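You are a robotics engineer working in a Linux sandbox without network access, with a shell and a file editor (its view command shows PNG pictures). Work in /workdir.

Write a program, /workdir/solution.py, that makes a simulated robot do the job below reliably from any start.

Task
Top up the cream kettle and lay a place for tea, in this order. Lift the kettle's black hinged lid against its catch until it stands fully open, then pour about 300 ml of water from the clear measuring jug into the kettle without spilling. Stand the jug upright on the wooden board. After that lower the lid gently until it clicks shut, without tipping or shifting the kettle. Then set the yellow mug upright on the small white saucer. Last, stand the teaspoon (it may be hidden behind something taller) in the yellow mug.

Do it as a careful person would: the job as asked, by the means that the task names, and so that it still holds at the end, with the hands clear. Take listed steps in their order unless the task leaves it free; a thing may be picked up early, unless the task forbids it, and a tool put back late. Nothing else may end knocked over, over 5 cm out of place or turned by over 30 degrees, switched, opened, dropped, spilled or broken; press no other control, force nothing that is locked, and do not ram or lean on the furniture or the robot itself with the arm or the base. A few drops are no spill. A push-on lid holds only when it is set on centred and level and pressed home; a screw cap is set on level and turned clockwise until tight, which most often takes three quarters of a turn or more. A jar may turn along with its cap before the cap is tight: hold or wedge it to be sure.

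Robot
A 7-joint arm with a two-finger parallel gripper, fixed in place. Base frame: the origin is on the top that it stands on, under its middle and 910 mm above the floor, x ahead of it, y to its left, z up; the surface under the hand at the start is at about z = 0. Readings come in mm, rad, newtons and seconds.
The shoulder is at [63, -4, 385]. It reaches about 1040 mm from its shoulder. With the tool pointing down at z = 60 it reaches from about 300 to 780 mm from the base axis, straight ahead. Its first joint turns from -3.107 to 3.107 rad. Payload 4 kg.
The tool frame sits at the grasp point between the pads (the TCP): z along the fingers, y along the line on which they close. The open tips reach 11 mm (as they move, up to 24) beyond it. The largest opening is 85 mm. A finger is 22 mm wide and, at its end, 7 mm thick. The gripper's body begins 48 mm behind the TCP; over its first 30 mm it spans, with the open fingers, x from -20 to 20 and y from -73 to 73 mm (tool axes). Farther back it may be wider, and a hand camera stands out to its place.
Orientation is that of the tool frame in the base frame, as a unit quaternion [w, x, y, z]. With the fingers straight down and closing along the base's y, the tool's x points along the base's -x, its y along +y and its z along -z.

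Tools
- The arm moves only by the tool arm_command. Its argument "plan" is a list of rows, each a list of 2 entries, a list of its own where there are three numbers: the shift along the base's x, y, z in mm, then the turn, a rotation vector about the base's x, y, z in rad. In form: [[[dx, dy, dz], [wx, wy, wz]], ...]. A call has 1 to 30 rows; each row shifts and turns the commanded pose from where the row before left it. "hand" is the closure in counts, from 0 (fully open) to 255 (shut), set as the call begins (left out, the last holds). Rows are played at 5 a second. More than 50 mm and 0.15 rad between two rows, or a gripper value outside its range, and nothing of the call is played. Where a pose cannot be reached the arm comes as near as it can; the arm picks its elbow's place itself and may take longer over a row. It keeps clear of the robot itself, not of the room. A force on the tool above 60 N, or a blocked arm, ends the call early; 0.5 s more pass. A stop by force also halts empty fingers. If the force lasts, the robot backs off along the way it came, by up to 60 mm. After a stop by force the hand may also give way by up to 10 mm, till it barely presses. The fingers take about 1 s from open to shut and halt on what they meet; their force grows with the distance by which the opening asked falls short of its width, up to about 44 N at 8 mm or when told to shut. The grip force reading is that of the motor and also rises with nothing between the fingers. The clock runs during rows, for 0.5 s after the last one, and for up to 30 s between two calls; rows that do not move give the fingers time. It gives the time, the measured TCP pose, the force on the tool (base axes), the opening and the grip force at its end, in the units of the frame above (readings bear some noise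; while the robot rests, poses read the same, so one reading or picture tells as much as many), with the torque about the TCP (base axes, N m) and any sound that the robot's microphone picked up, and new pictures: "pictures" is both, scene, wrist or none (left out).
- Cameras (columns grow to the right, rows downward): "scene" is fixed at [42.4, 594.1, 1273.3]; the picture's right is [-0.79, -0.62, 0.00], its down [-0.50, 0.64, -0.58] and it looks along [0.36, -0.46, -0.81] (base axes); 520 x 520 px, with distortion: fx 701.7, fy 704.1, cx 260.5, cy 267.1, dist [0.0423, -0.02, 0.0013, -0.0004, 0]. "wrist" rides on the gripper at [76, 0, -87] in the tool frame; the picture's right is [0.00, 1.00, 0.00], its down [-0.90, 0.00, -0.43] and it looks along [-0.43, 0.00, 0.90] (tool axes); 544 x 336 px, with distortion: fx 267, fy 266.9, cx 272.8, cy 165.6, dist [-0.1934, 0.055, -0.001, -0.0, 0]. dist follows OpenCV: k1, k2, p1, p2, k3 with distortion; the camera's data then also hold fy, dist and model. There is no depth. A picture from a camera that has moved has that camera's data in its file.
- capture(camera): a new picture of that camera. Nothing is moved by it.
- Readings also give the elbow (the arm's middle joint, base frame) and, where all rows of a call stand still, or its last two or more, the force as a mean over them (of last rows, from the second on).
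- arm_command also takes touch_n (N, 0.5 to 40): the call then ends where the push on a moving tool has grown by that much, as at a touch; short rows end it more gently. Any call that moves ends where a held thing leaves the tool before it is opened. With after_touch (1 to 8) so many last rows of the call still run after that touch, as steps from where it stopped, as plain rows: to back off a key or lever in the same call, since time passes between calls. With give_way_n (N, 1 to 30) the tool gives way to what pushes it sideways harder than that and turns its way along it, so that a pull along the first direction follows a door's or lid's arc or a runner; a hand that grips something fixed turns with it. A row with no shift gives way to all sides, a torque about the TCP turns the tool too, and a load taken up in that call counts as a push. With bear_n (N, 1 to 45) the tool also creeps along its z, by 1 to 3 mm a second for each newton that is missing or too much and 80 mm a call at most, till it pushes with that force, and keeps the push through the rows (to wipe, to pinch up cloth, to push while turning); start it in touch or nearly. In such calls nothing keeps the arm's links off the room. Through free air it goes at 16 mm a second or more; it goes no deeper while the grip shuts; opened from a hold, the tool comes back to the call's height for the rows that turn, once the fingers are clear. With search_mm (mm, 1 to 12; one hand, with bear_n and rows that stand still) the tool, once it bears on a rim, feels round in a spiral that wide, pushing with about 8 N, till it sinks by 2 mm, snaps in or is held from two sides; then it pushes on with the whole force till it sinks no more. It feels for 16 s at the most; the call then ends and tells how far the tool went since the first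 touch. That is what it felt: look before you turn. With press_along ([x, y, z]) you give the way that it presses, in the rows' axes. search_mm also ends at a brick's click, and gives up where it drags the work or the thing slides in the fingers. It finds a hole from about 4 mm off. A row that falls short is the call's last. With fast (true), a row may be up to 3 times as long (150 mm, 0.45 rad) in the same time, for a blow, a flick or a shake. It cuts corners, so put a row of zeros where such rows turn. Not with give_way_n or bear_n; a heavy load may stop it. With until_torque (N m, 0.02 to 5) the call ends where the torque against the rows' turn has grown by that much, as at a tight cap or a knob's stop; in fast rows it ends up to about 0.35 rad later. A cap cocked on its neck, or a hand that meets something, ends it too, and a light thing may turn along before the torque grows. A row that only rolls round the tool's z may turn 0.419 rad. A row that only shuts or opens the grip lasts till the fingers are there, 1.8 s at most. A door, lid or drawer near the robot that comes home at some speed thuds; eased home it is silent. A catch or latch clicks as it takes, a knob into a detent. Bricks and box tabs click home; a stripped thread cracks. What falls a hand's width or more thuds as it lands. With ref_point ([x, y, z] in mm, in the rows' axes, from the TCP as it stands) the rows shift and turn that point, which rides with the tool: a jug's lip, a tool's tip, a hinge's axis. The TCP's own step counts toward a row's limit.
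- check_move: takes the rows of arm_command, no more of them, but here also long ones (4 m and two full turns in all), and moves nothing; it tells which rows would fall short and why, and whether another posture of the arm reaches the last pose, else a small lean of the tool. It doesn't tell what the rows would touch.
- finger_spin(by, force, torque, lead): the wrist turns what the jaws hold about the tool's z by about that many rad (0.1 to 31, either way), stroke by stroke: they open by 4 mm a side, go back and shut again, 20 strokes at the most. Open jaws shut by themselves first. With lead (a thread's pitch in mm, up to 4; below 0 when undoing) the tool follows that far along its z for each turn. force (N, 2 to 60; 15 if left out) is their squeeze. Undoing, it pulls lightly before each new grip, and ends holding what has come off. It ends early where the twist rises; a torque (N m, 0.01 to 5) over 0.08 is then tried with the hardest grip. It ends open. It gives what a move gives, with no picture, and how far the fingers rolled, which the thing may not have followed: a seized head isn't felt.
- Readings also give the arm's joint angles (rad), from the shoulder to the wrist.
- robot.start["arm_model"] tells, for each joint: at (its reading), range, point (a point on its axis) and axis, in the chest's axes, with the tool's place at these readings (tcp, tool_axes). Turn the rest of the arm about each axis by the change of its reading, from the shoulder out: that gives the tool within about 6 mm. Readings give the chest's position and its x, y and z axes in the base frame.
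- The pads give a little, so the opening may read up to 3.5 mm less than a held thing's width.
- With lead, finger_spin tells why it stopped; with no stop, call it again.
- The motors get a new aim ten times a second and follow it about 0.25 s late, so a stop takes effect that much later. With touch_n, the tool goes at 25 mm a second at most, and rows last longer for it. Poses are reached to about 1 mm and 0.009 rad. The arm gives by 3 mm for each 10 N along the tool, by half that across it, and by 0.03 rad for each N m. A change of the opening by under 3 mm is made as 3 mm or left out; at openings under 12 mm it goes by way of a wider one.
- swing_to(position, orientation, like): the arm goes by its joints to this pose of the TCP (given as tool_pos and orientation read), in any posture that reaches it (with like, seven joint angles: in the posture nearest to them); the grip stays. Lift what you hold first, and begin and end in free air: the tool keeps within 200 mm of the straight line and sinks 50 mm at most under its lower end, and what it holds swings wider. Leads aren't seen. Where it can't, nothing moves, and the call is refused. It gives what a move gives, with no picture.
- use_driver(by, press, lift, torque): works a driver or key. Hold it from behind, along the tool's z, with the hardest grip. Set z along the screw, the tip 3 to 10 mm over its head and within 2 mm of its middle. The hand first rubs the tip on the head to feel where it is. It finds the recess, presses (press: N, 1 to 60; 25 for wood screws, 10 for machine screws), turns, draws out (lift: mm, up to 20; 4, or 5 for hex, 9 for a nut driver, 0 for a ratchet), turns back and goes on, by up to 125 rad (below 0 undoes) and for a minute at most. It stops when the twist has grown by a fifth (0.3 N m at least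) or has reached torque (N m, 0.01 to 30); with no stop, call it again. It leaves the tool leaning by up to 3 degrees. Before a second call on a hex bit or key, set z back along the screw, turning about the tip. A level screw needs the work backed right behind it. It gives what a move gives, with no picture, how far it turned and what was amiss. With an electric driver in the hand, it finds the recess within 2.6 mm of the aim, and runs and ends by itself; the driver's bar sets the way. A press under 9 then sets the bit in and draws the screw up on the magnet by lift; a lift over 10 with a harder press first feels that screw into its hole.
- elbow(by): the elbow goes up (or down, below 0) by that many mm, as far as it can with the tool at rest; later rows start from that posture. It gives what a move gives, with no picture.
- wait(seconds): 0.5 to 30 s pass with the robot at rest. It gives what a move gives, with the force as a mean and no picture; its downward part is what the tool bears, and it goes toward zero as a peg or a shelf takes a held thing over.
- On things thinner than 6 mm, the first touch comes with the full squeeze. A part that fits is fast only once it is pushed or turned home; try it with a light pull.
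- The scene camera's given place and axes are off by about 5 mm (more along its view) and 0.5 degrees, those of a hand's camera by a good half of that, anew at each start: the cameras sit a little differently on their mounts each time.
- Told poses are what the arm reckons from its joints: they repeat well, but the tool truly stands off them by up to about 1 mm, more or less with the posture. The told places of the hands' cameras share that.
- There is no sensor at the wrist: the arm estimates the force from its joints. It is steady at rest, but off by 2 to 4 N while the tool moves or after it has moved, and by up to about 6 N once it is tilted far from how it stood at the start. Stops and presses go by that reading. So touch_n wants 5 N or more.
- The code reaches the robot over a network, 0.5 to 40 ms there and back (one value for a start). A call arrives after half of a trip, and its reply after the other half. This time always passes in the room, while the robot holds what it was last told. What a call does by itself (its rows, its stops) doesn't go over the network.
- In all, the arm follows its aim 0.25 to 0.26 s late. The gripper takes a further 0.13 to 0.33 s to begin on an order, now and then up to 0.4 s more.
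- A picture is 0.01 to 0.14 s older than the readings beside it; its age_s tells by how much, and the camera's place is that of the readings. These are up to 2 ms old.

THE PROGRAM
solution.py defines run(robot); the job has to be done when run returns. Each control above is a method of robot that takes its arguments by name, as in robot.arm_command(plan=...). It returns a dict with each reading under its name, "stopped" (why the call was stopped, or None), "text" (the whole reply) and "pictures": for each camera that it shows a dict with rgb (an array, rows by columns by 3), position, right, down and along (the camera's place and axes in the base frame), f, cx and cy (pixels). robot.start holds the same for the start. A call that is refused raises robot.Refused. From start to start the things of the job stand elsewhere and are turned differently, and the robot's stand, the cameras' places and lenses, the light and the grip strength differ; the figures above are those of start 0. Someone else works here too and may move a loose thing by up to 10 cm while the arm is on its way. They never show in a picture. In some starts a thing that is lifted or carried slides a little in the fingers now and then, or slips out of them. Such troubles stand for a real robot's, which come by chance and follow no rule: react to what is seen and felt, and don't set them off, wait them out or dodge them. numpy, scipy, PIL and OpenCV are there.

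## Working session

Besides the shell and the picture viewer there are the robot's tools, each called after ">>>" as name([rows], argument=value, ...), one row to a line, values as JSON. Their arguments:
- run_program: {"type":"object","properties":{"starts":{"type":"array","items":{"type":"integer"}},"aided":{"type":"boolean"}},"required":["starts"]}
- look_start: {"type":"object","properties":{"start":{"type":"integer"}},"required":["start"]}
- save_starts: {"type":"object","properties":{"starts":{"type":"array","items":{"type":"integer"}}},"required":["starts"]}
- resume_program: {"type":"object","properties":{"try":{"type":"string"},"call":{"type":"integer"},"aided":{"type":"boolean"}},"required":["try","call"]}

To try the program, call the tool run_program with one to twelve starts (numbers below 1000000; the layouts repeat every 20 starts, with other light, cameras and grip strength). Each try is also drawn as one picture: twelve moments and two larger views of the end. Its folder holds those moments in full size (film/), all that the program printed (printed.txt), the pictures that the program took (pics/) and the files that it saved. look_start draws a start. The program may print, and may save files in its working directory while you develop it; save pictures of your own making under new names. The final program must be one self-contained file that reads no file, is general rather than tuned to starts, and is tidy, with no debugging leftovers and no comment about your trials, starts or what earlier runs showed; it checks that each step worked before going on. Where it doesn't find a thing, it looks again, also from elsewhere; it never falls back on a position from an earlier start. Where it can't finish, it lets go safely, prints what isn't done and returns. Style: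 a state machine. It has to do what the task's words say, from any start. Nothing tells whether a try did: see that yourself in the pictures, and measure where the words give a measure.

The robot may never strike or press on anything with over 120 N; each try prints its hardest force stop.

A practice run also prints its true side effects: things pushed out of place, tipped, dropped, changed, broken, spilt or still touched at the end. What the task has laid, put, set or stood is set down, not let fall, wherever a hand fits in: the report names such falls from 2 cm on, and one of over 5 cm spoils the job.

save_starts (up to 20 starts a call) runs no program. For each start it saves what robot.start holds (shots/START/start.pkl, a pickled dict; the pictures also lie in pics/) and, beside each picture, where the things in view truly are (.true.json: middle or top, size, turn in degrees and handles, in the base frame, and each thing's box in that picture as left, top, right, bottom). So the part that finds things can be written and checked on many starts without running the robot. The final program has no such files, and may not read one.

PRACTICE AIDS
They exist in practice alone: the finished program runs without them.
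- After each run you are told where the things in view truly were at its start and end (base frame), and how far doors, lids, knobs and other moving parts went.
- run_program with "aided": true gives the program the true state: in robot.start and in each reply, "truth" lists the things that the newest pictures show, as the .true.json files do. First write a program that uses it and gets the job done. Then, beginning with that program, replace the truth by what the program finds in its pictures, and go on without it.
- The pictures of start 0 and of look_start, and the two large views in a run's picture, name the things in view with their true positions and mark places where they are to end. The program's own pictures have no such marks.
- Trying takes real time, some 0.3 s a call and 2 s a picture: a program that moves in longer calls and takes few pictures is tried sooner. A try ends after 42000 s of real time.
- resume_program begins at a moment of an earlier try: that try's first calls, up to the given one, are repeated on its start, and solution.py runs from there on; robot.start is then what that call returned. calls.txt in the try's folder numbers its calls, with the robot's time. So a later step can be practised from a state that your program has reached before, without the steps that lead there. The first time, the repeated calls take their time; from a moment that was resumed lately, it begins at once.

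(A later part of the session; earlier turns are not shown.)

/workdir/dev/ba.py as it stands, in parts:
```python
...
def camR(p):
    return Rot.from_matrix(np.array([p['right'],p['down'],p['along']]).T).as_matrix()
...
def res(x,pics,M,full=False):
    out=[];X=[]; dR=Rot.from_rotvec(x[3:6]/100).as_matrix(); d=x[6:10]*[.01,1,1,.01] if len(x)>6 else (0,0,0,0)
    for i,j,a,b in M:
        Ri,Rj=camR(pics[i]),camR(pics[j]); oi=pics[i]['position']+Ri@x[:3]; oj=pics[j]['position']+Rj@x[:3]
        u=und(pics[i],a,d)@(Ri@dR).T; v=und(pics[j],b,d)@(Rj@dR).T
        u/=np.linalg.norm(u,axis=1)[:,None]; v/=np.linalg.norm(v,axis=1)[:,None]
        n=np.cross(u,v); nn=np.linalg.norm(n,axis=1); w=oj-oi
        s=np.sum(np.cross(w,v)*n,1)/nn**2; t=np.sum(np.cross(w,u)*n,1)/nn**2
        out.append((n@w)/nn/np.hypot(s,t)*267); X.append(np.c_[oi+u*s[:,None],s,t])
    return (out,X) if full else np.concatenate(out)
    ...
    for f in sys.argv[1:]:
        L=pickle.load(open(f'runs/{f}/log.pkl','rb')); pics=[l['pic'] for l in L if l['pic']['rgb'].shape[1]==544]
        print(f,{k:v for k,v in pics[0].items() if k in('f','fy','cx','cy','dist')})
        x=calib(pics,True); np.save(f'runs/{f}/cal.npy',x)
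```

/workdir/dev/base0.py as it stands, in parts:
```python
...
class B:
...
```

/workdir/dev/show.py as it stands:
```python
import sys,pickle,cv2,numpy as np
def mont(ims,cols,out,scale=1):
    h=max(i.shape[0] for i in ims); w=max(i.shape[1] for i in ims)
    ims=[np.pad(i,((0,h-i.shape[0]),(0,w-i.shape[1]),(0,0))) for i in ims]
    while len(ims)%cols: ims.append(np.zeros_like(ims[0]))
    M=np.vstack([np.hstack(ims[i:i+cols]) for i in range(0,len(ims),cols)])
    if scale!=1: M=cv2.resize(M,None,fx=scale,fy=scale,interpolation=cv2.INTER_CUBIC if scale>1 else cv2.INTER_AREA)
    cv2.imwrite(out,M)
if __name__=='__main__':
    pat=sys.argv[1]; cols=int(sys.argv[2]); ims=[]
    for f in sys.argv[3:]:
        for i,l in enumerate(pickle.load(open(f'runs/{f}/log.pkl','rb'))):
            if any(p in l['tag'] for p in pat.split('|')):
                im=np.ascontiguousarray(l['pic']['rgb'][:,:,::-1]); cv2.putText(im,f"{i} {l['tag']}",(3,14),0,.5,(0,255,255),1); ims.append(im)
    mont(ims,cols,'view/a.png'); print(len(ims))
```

View /workdir/view/a.png

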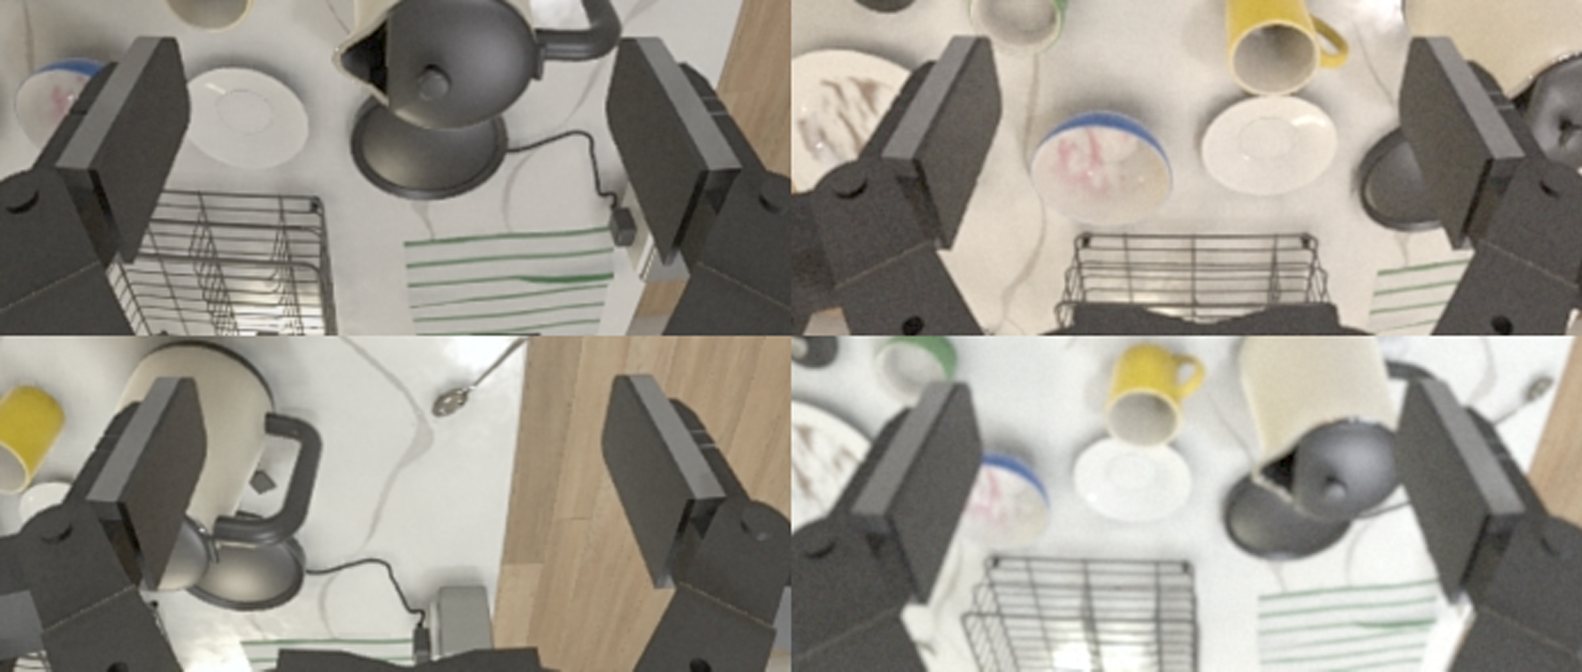

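```bash
cd /workdir; cat > dev/geo.py <<'E'
import sys,pickle,cv2,numpy as np,json
sys.path.insert(0,'/workdir/dev')
from show import mont
from ba import *
class Cam:
    def __init__(s,p,x=np.zeros(6)):
        R=camR(p); s.o=np.array(p['position'])+R@x[:3]; s.R=R@Rot.from_rotvec(x[3:6]/100).as_matrix(); s.p=p; s.im=np.ascontiguousarray(p['rgb'][:,:,::-1])
    def proj(s,X):
        c=(np.asarray(X,float)-s.o)@s.R; x=c[...,0]/c[...,2]; y=c[...,1]/c[...,2]; r=x*x+y*y; k1,k2,p1,p2,k3=s.p['dist']
        g=1+k1*r+k2*r*r
        return np.stack([s.p['f']*(x*g+2*p1*x*y+p2*(r+2*x*x))+s.p['cx'],s.p['fy']*(y*g+p1*(r+2*y*y)+2*p2*x*y)+s.p['cy']],-1)
    def plane(s,o,eu,ev,ur,vr,res=.25,grid=10):
        u=np.arange(ur[0],ur[1],res); v=np.arange(vr[1],vr[0],-res); U,V=np.meshgrid(u,v)
        uv=s.proj(np.array(o)+U[...,None]*eu+V[...,None]*ev).astype(np.float32)
        im=cv2.remap(s.im,uv[...,0],uv[...,1],cv2.INTER_CUBIC); im=(255*(im/255.)**.75).astype(np.uint8)
        if grid:
            for a in range(int(np.ceil(ur[0]/grid))*grid,int(ur[1]),grid):
                for b in range(int(np.ceil(vr[0]/grid))*grid,int(vr[1]),grid):
                    cv2.circle(im,(int(round((a-ur[0])/res)),int(round((vr[1]-b)/res))),1,(0,0,255) if a%50 and b%50 else (0,255,0),-1)
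                if a%20==0: cv2.putText(im,str(a),(int((a-ur[0])/res)-10,12),0,.4,(255,0,0),1)
            for b in range(int(np.ceil(vr[0]/20))*20,int(vr[1]),20): cv2.putText(im,str(b),(2,int((vr[1]-b)/res)+4),0,.4,(255,0,0),1)
        return im
def load(f):
    L=pickle.load(open(f'runs/{f}/log.pkl','rb')); x=np.load(f'runs/{f}/cal.npy'); return [Cam(l['pic'],x) for l in L]
def true(s):
    T={}
    for c in ('scene','wrist'):
        for t in json.load(open(f'/workdir/shots/{s%20}/pics/000_{c}.true.json'))['things']: T.setdefault(t['name'],t)
    return T
def frame(t):
    a=np.radians(t['yaw']); c=np.array(t.get('centre') or t['top']); c[2]=0
    return c,np.array([np.cos(a),np.sin(a),0]),np.array([-np.sin(a),np.cos(a),0]),np.array([0,0,1.])
E
cat > /tmp/t.py <<'E'
from dev.geo import *
C0,C4=load('003_start0'),load('003_start4'); T0,T4=true(0),true(4)
c,ex,ey,ez=frame(T0['measuring jug']); d,fx,fy,_=frame(T4['measuring jug'])
ims=[C0[6].plane(c,ex,ez,(-100,100),(-10,160)),C4[6].plane(d,fx,ez,(-100,100),(-10,160)),C4[4].plane(d+ez*145,fx,fy,(-100,100),(-85,85)),C0[8].plane(c+ez*136,ex,ey,(-100,100),(-85,85))]
mont(ims,2,'view/a.png')
c,ex,ey,ez=frame(T0['kettle'])
ims=[C0[6].plane(c,ex,ez,(-120,120),(-10,240),.32),C0[11].plane(c+ez*200,ex,ey,(-120,120),(-125,125),.32)]
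mont(ims,2,'view/b.png')
E
PYTHONPATH=. python3 /tmp/t.py
```

```text
Traceback (most recent call last):
  File "/tmp/t.py", line 1, in <module>
    from dev.geo import *
  File "/workdir/dev/geo.py", line 1, in <module>
    import sys,pickle,cv2,numpy as np,json
ModuleNotFoundError: No module named 'cv2'
```

View /workdir/view/a.png

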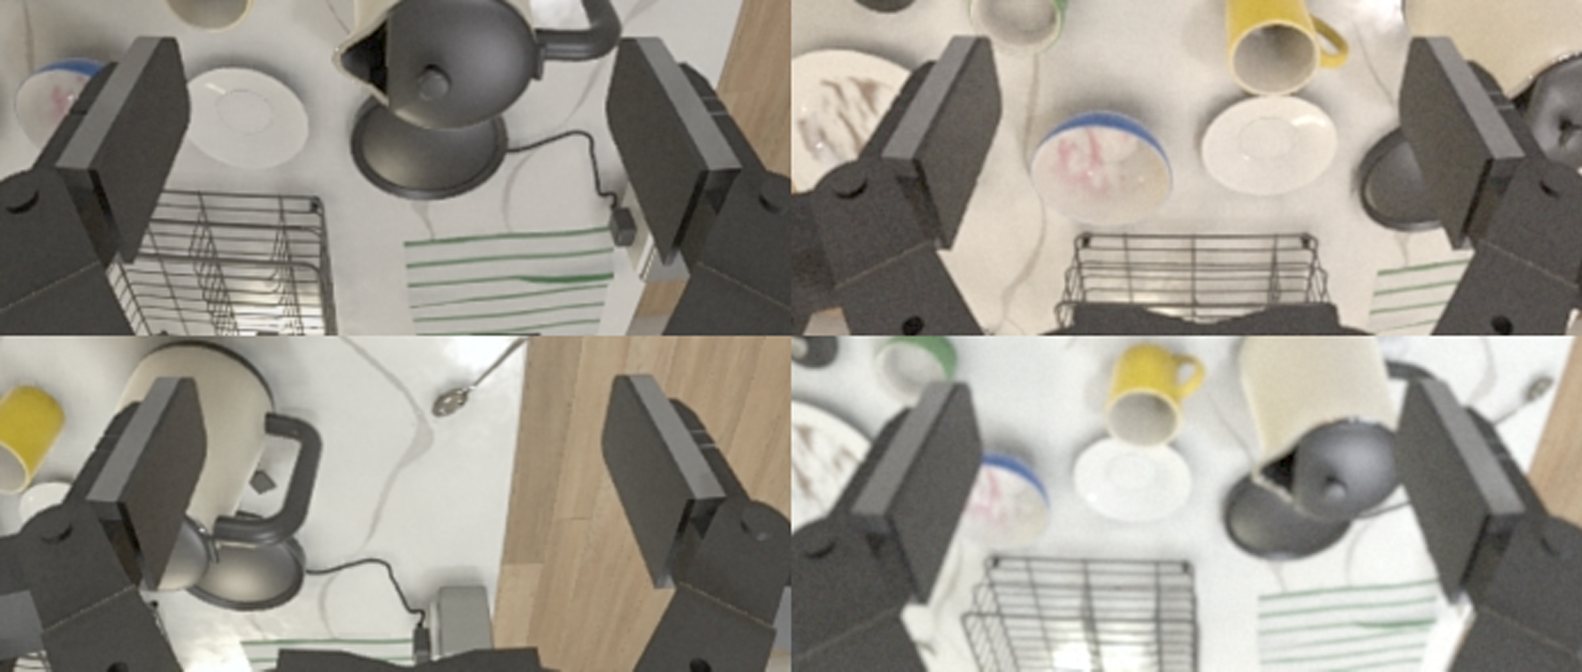

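View /workdir/view/b.png

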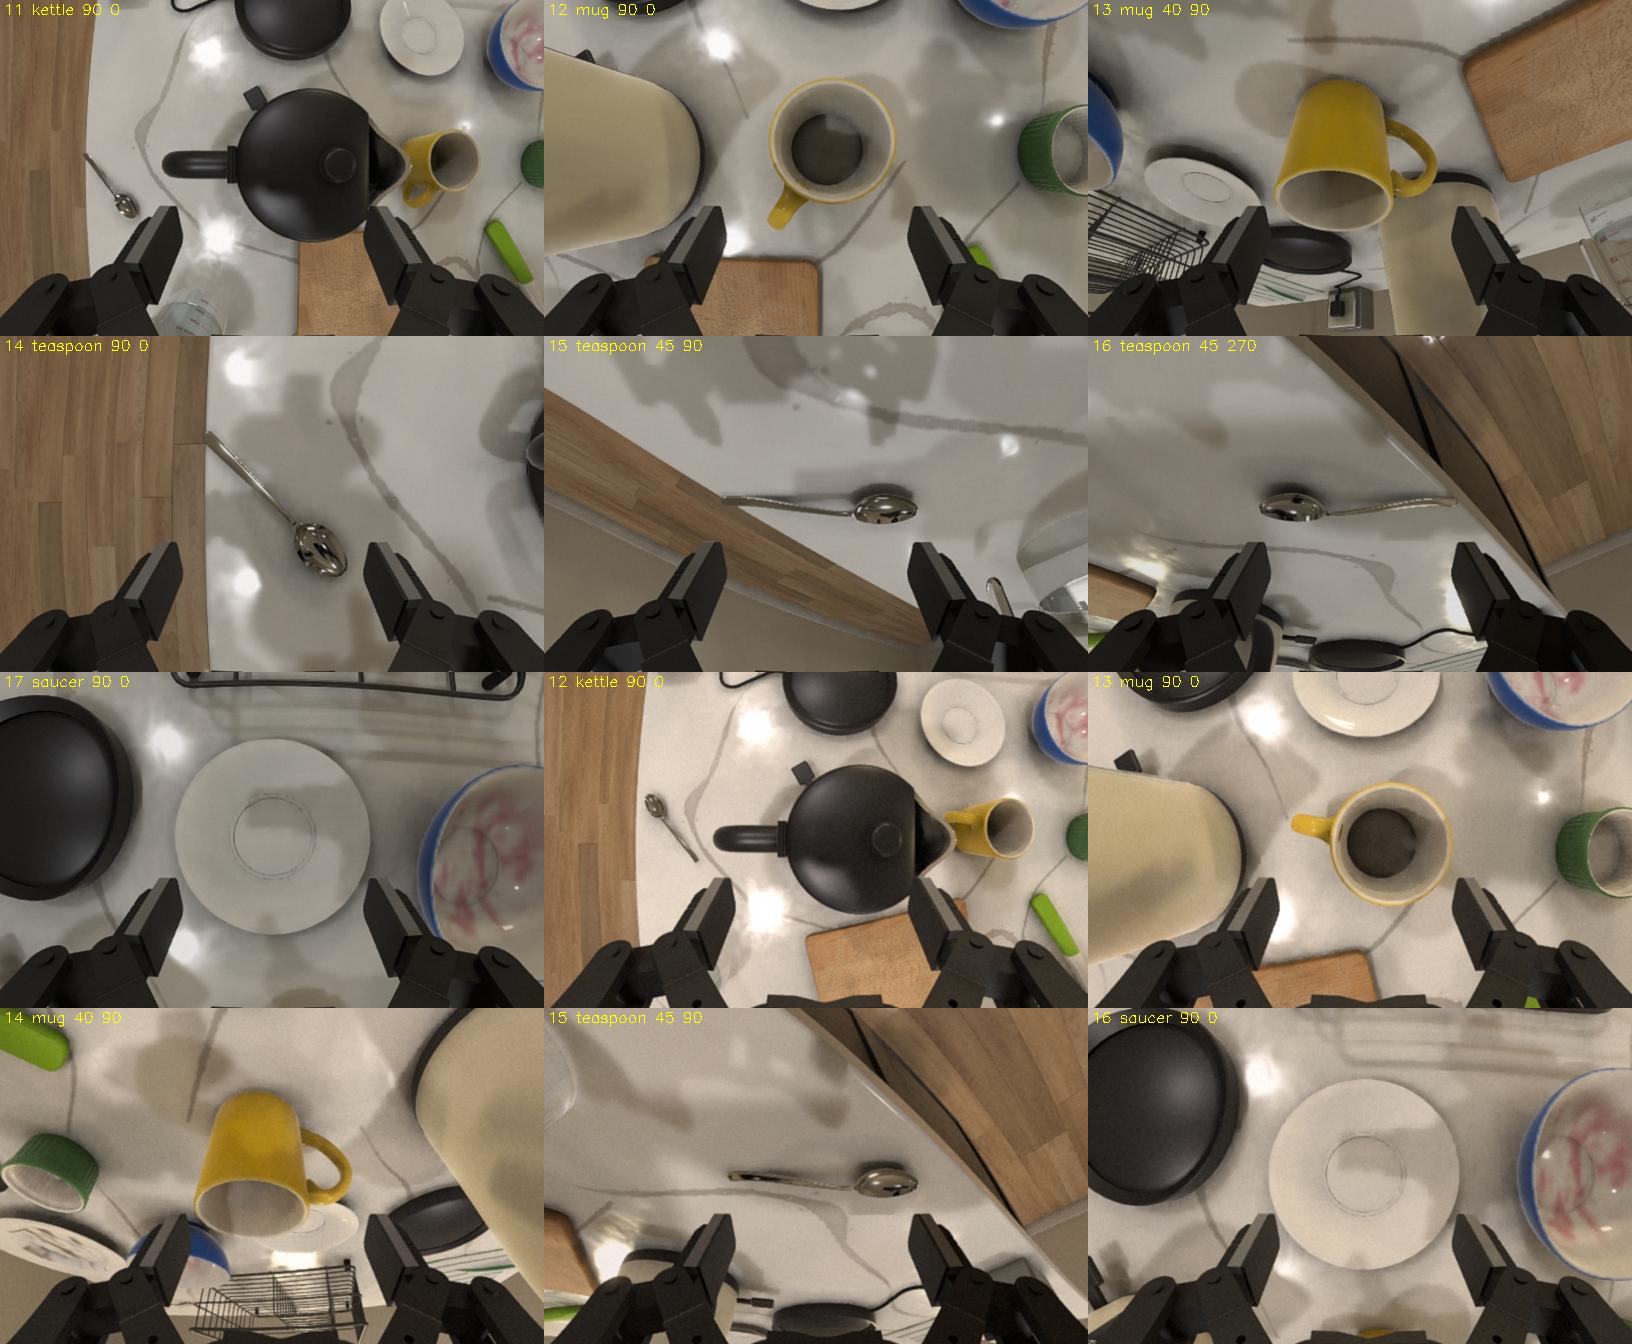

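```bash
cd /workdir; sed -i 's/from dev.geo import/from geo import/' /tmp/t.py; cp /tmp/t.py dev/t.py; python3 dev/t.py && echo ok
```

```text
ok
```

View /workdir/view/a.png

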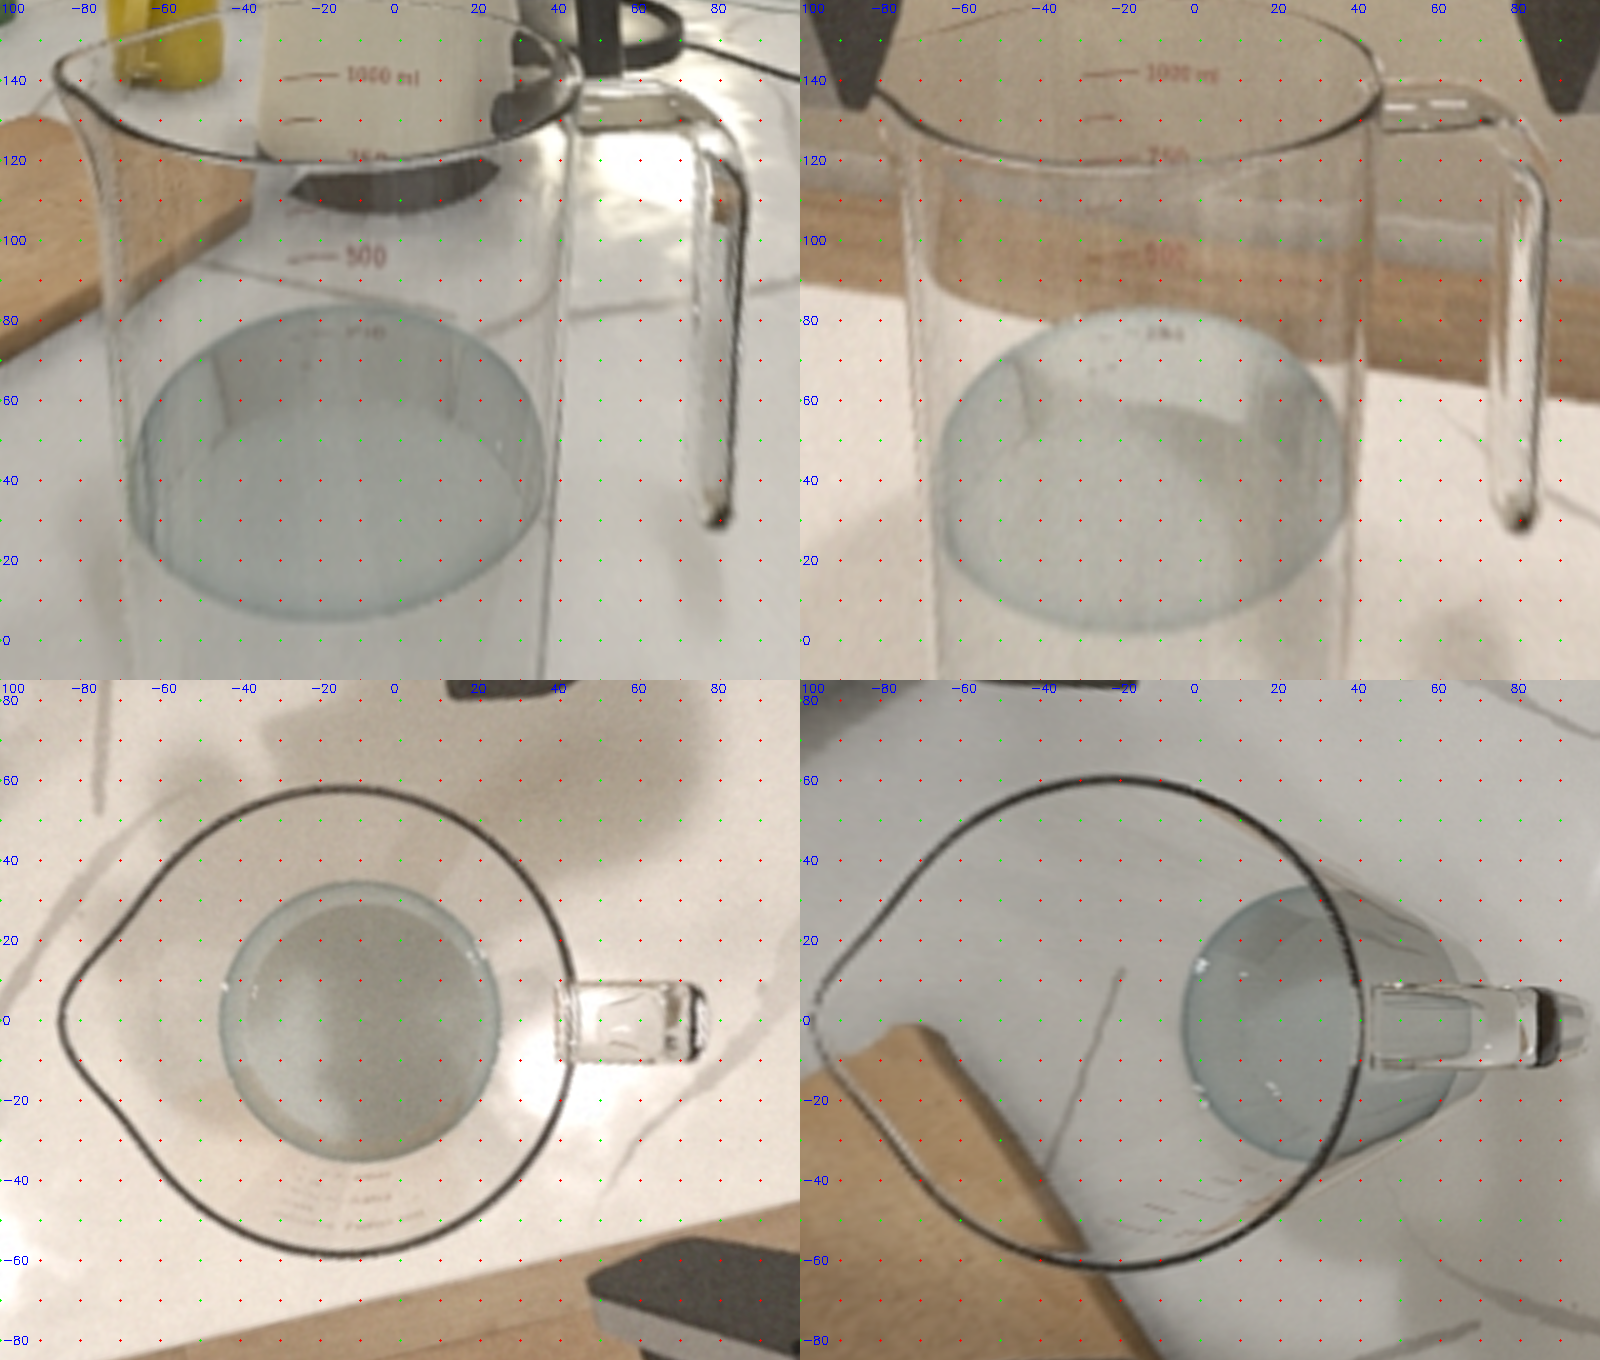

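View /workdir/view/b.png

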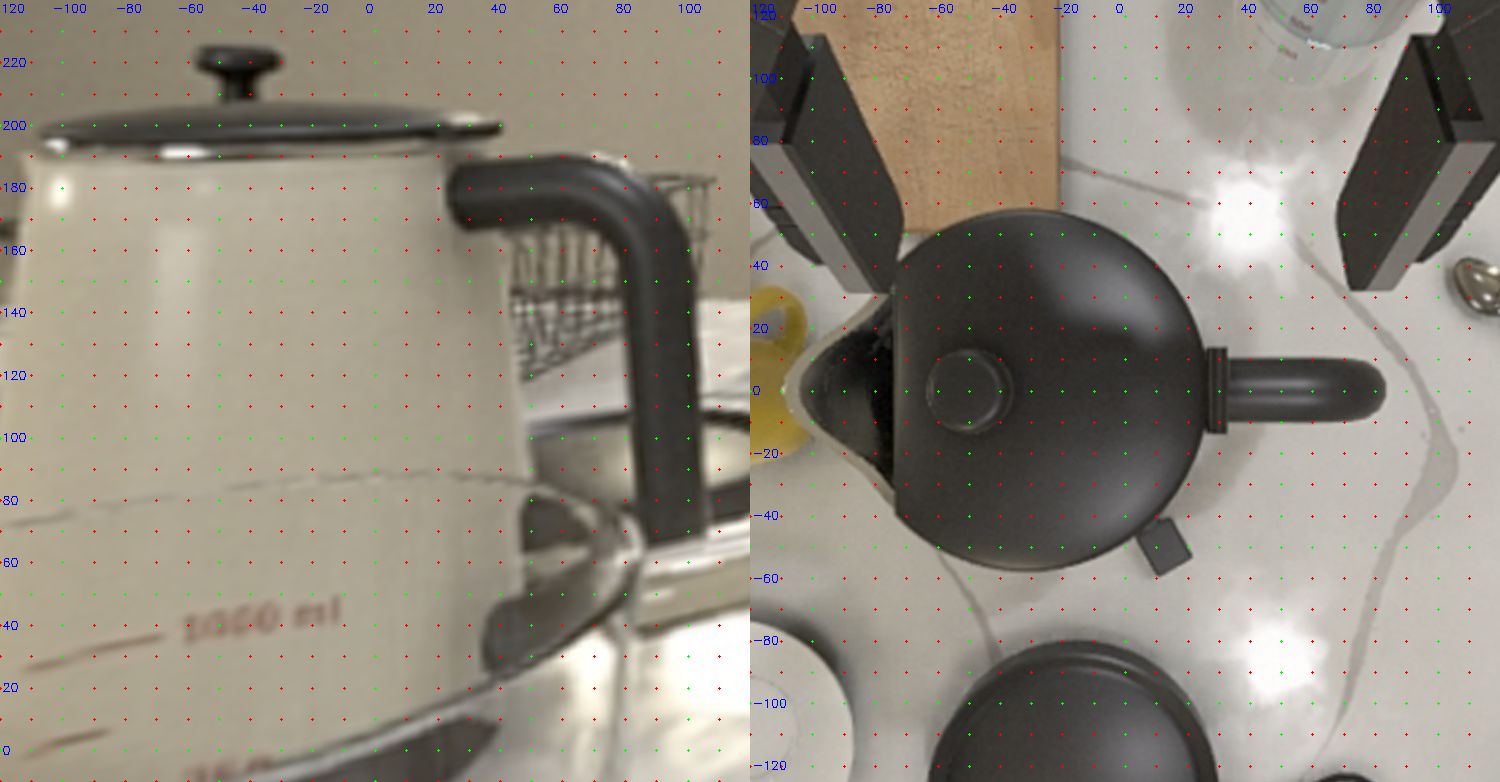

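```bash
cd /workdir; cat > dev/t.py <<'E'
from geo import *
C0,C4=load('003_start0'),load('003_start4'); T0,T4=true(0),true(4)
c,ex,ey,ez=frame(T0['teaspoon']); d,fx,fy,_=frame(T4['teaspoon'])
ims=[C0[14].plane(c+ez*8,ex,ey,(-80,80),(-22,22),.2),C0[15].plane(c,ex,ez,(-80,80),(-15,29),.2),C0[16].plane(c,ex,ez,(-80,80),(-15,29),.2),C4[15].plane(d,fx,ez,(-80,80),(-15,29),.2)]
mont(ims,2,'view/a.png'); A=cv2.imread('view/a.png')
c,ex,ey,ez=frame(T0['mug']); s,sx,sy,_=frame(T0['saucer'])
ims=[C0[13].plane(c,ex,ez,(-80,80),(-30,130),.3),C0[12].plane(c+ez*95,ex,ey,(-80,80),(-80,80),.3),C0[17].plane(s+ez*19,sx,sy,(-80,80),(-80,80),.3)]
mont(ims,3,'view/b.png'); B=cv2.imread('view/b.png'); cv2.imwrite('view/a.png',np.vstack([A,B[:,:1600]]))
E
python3 dev/t.py && echo ok
```

```text
ok
```

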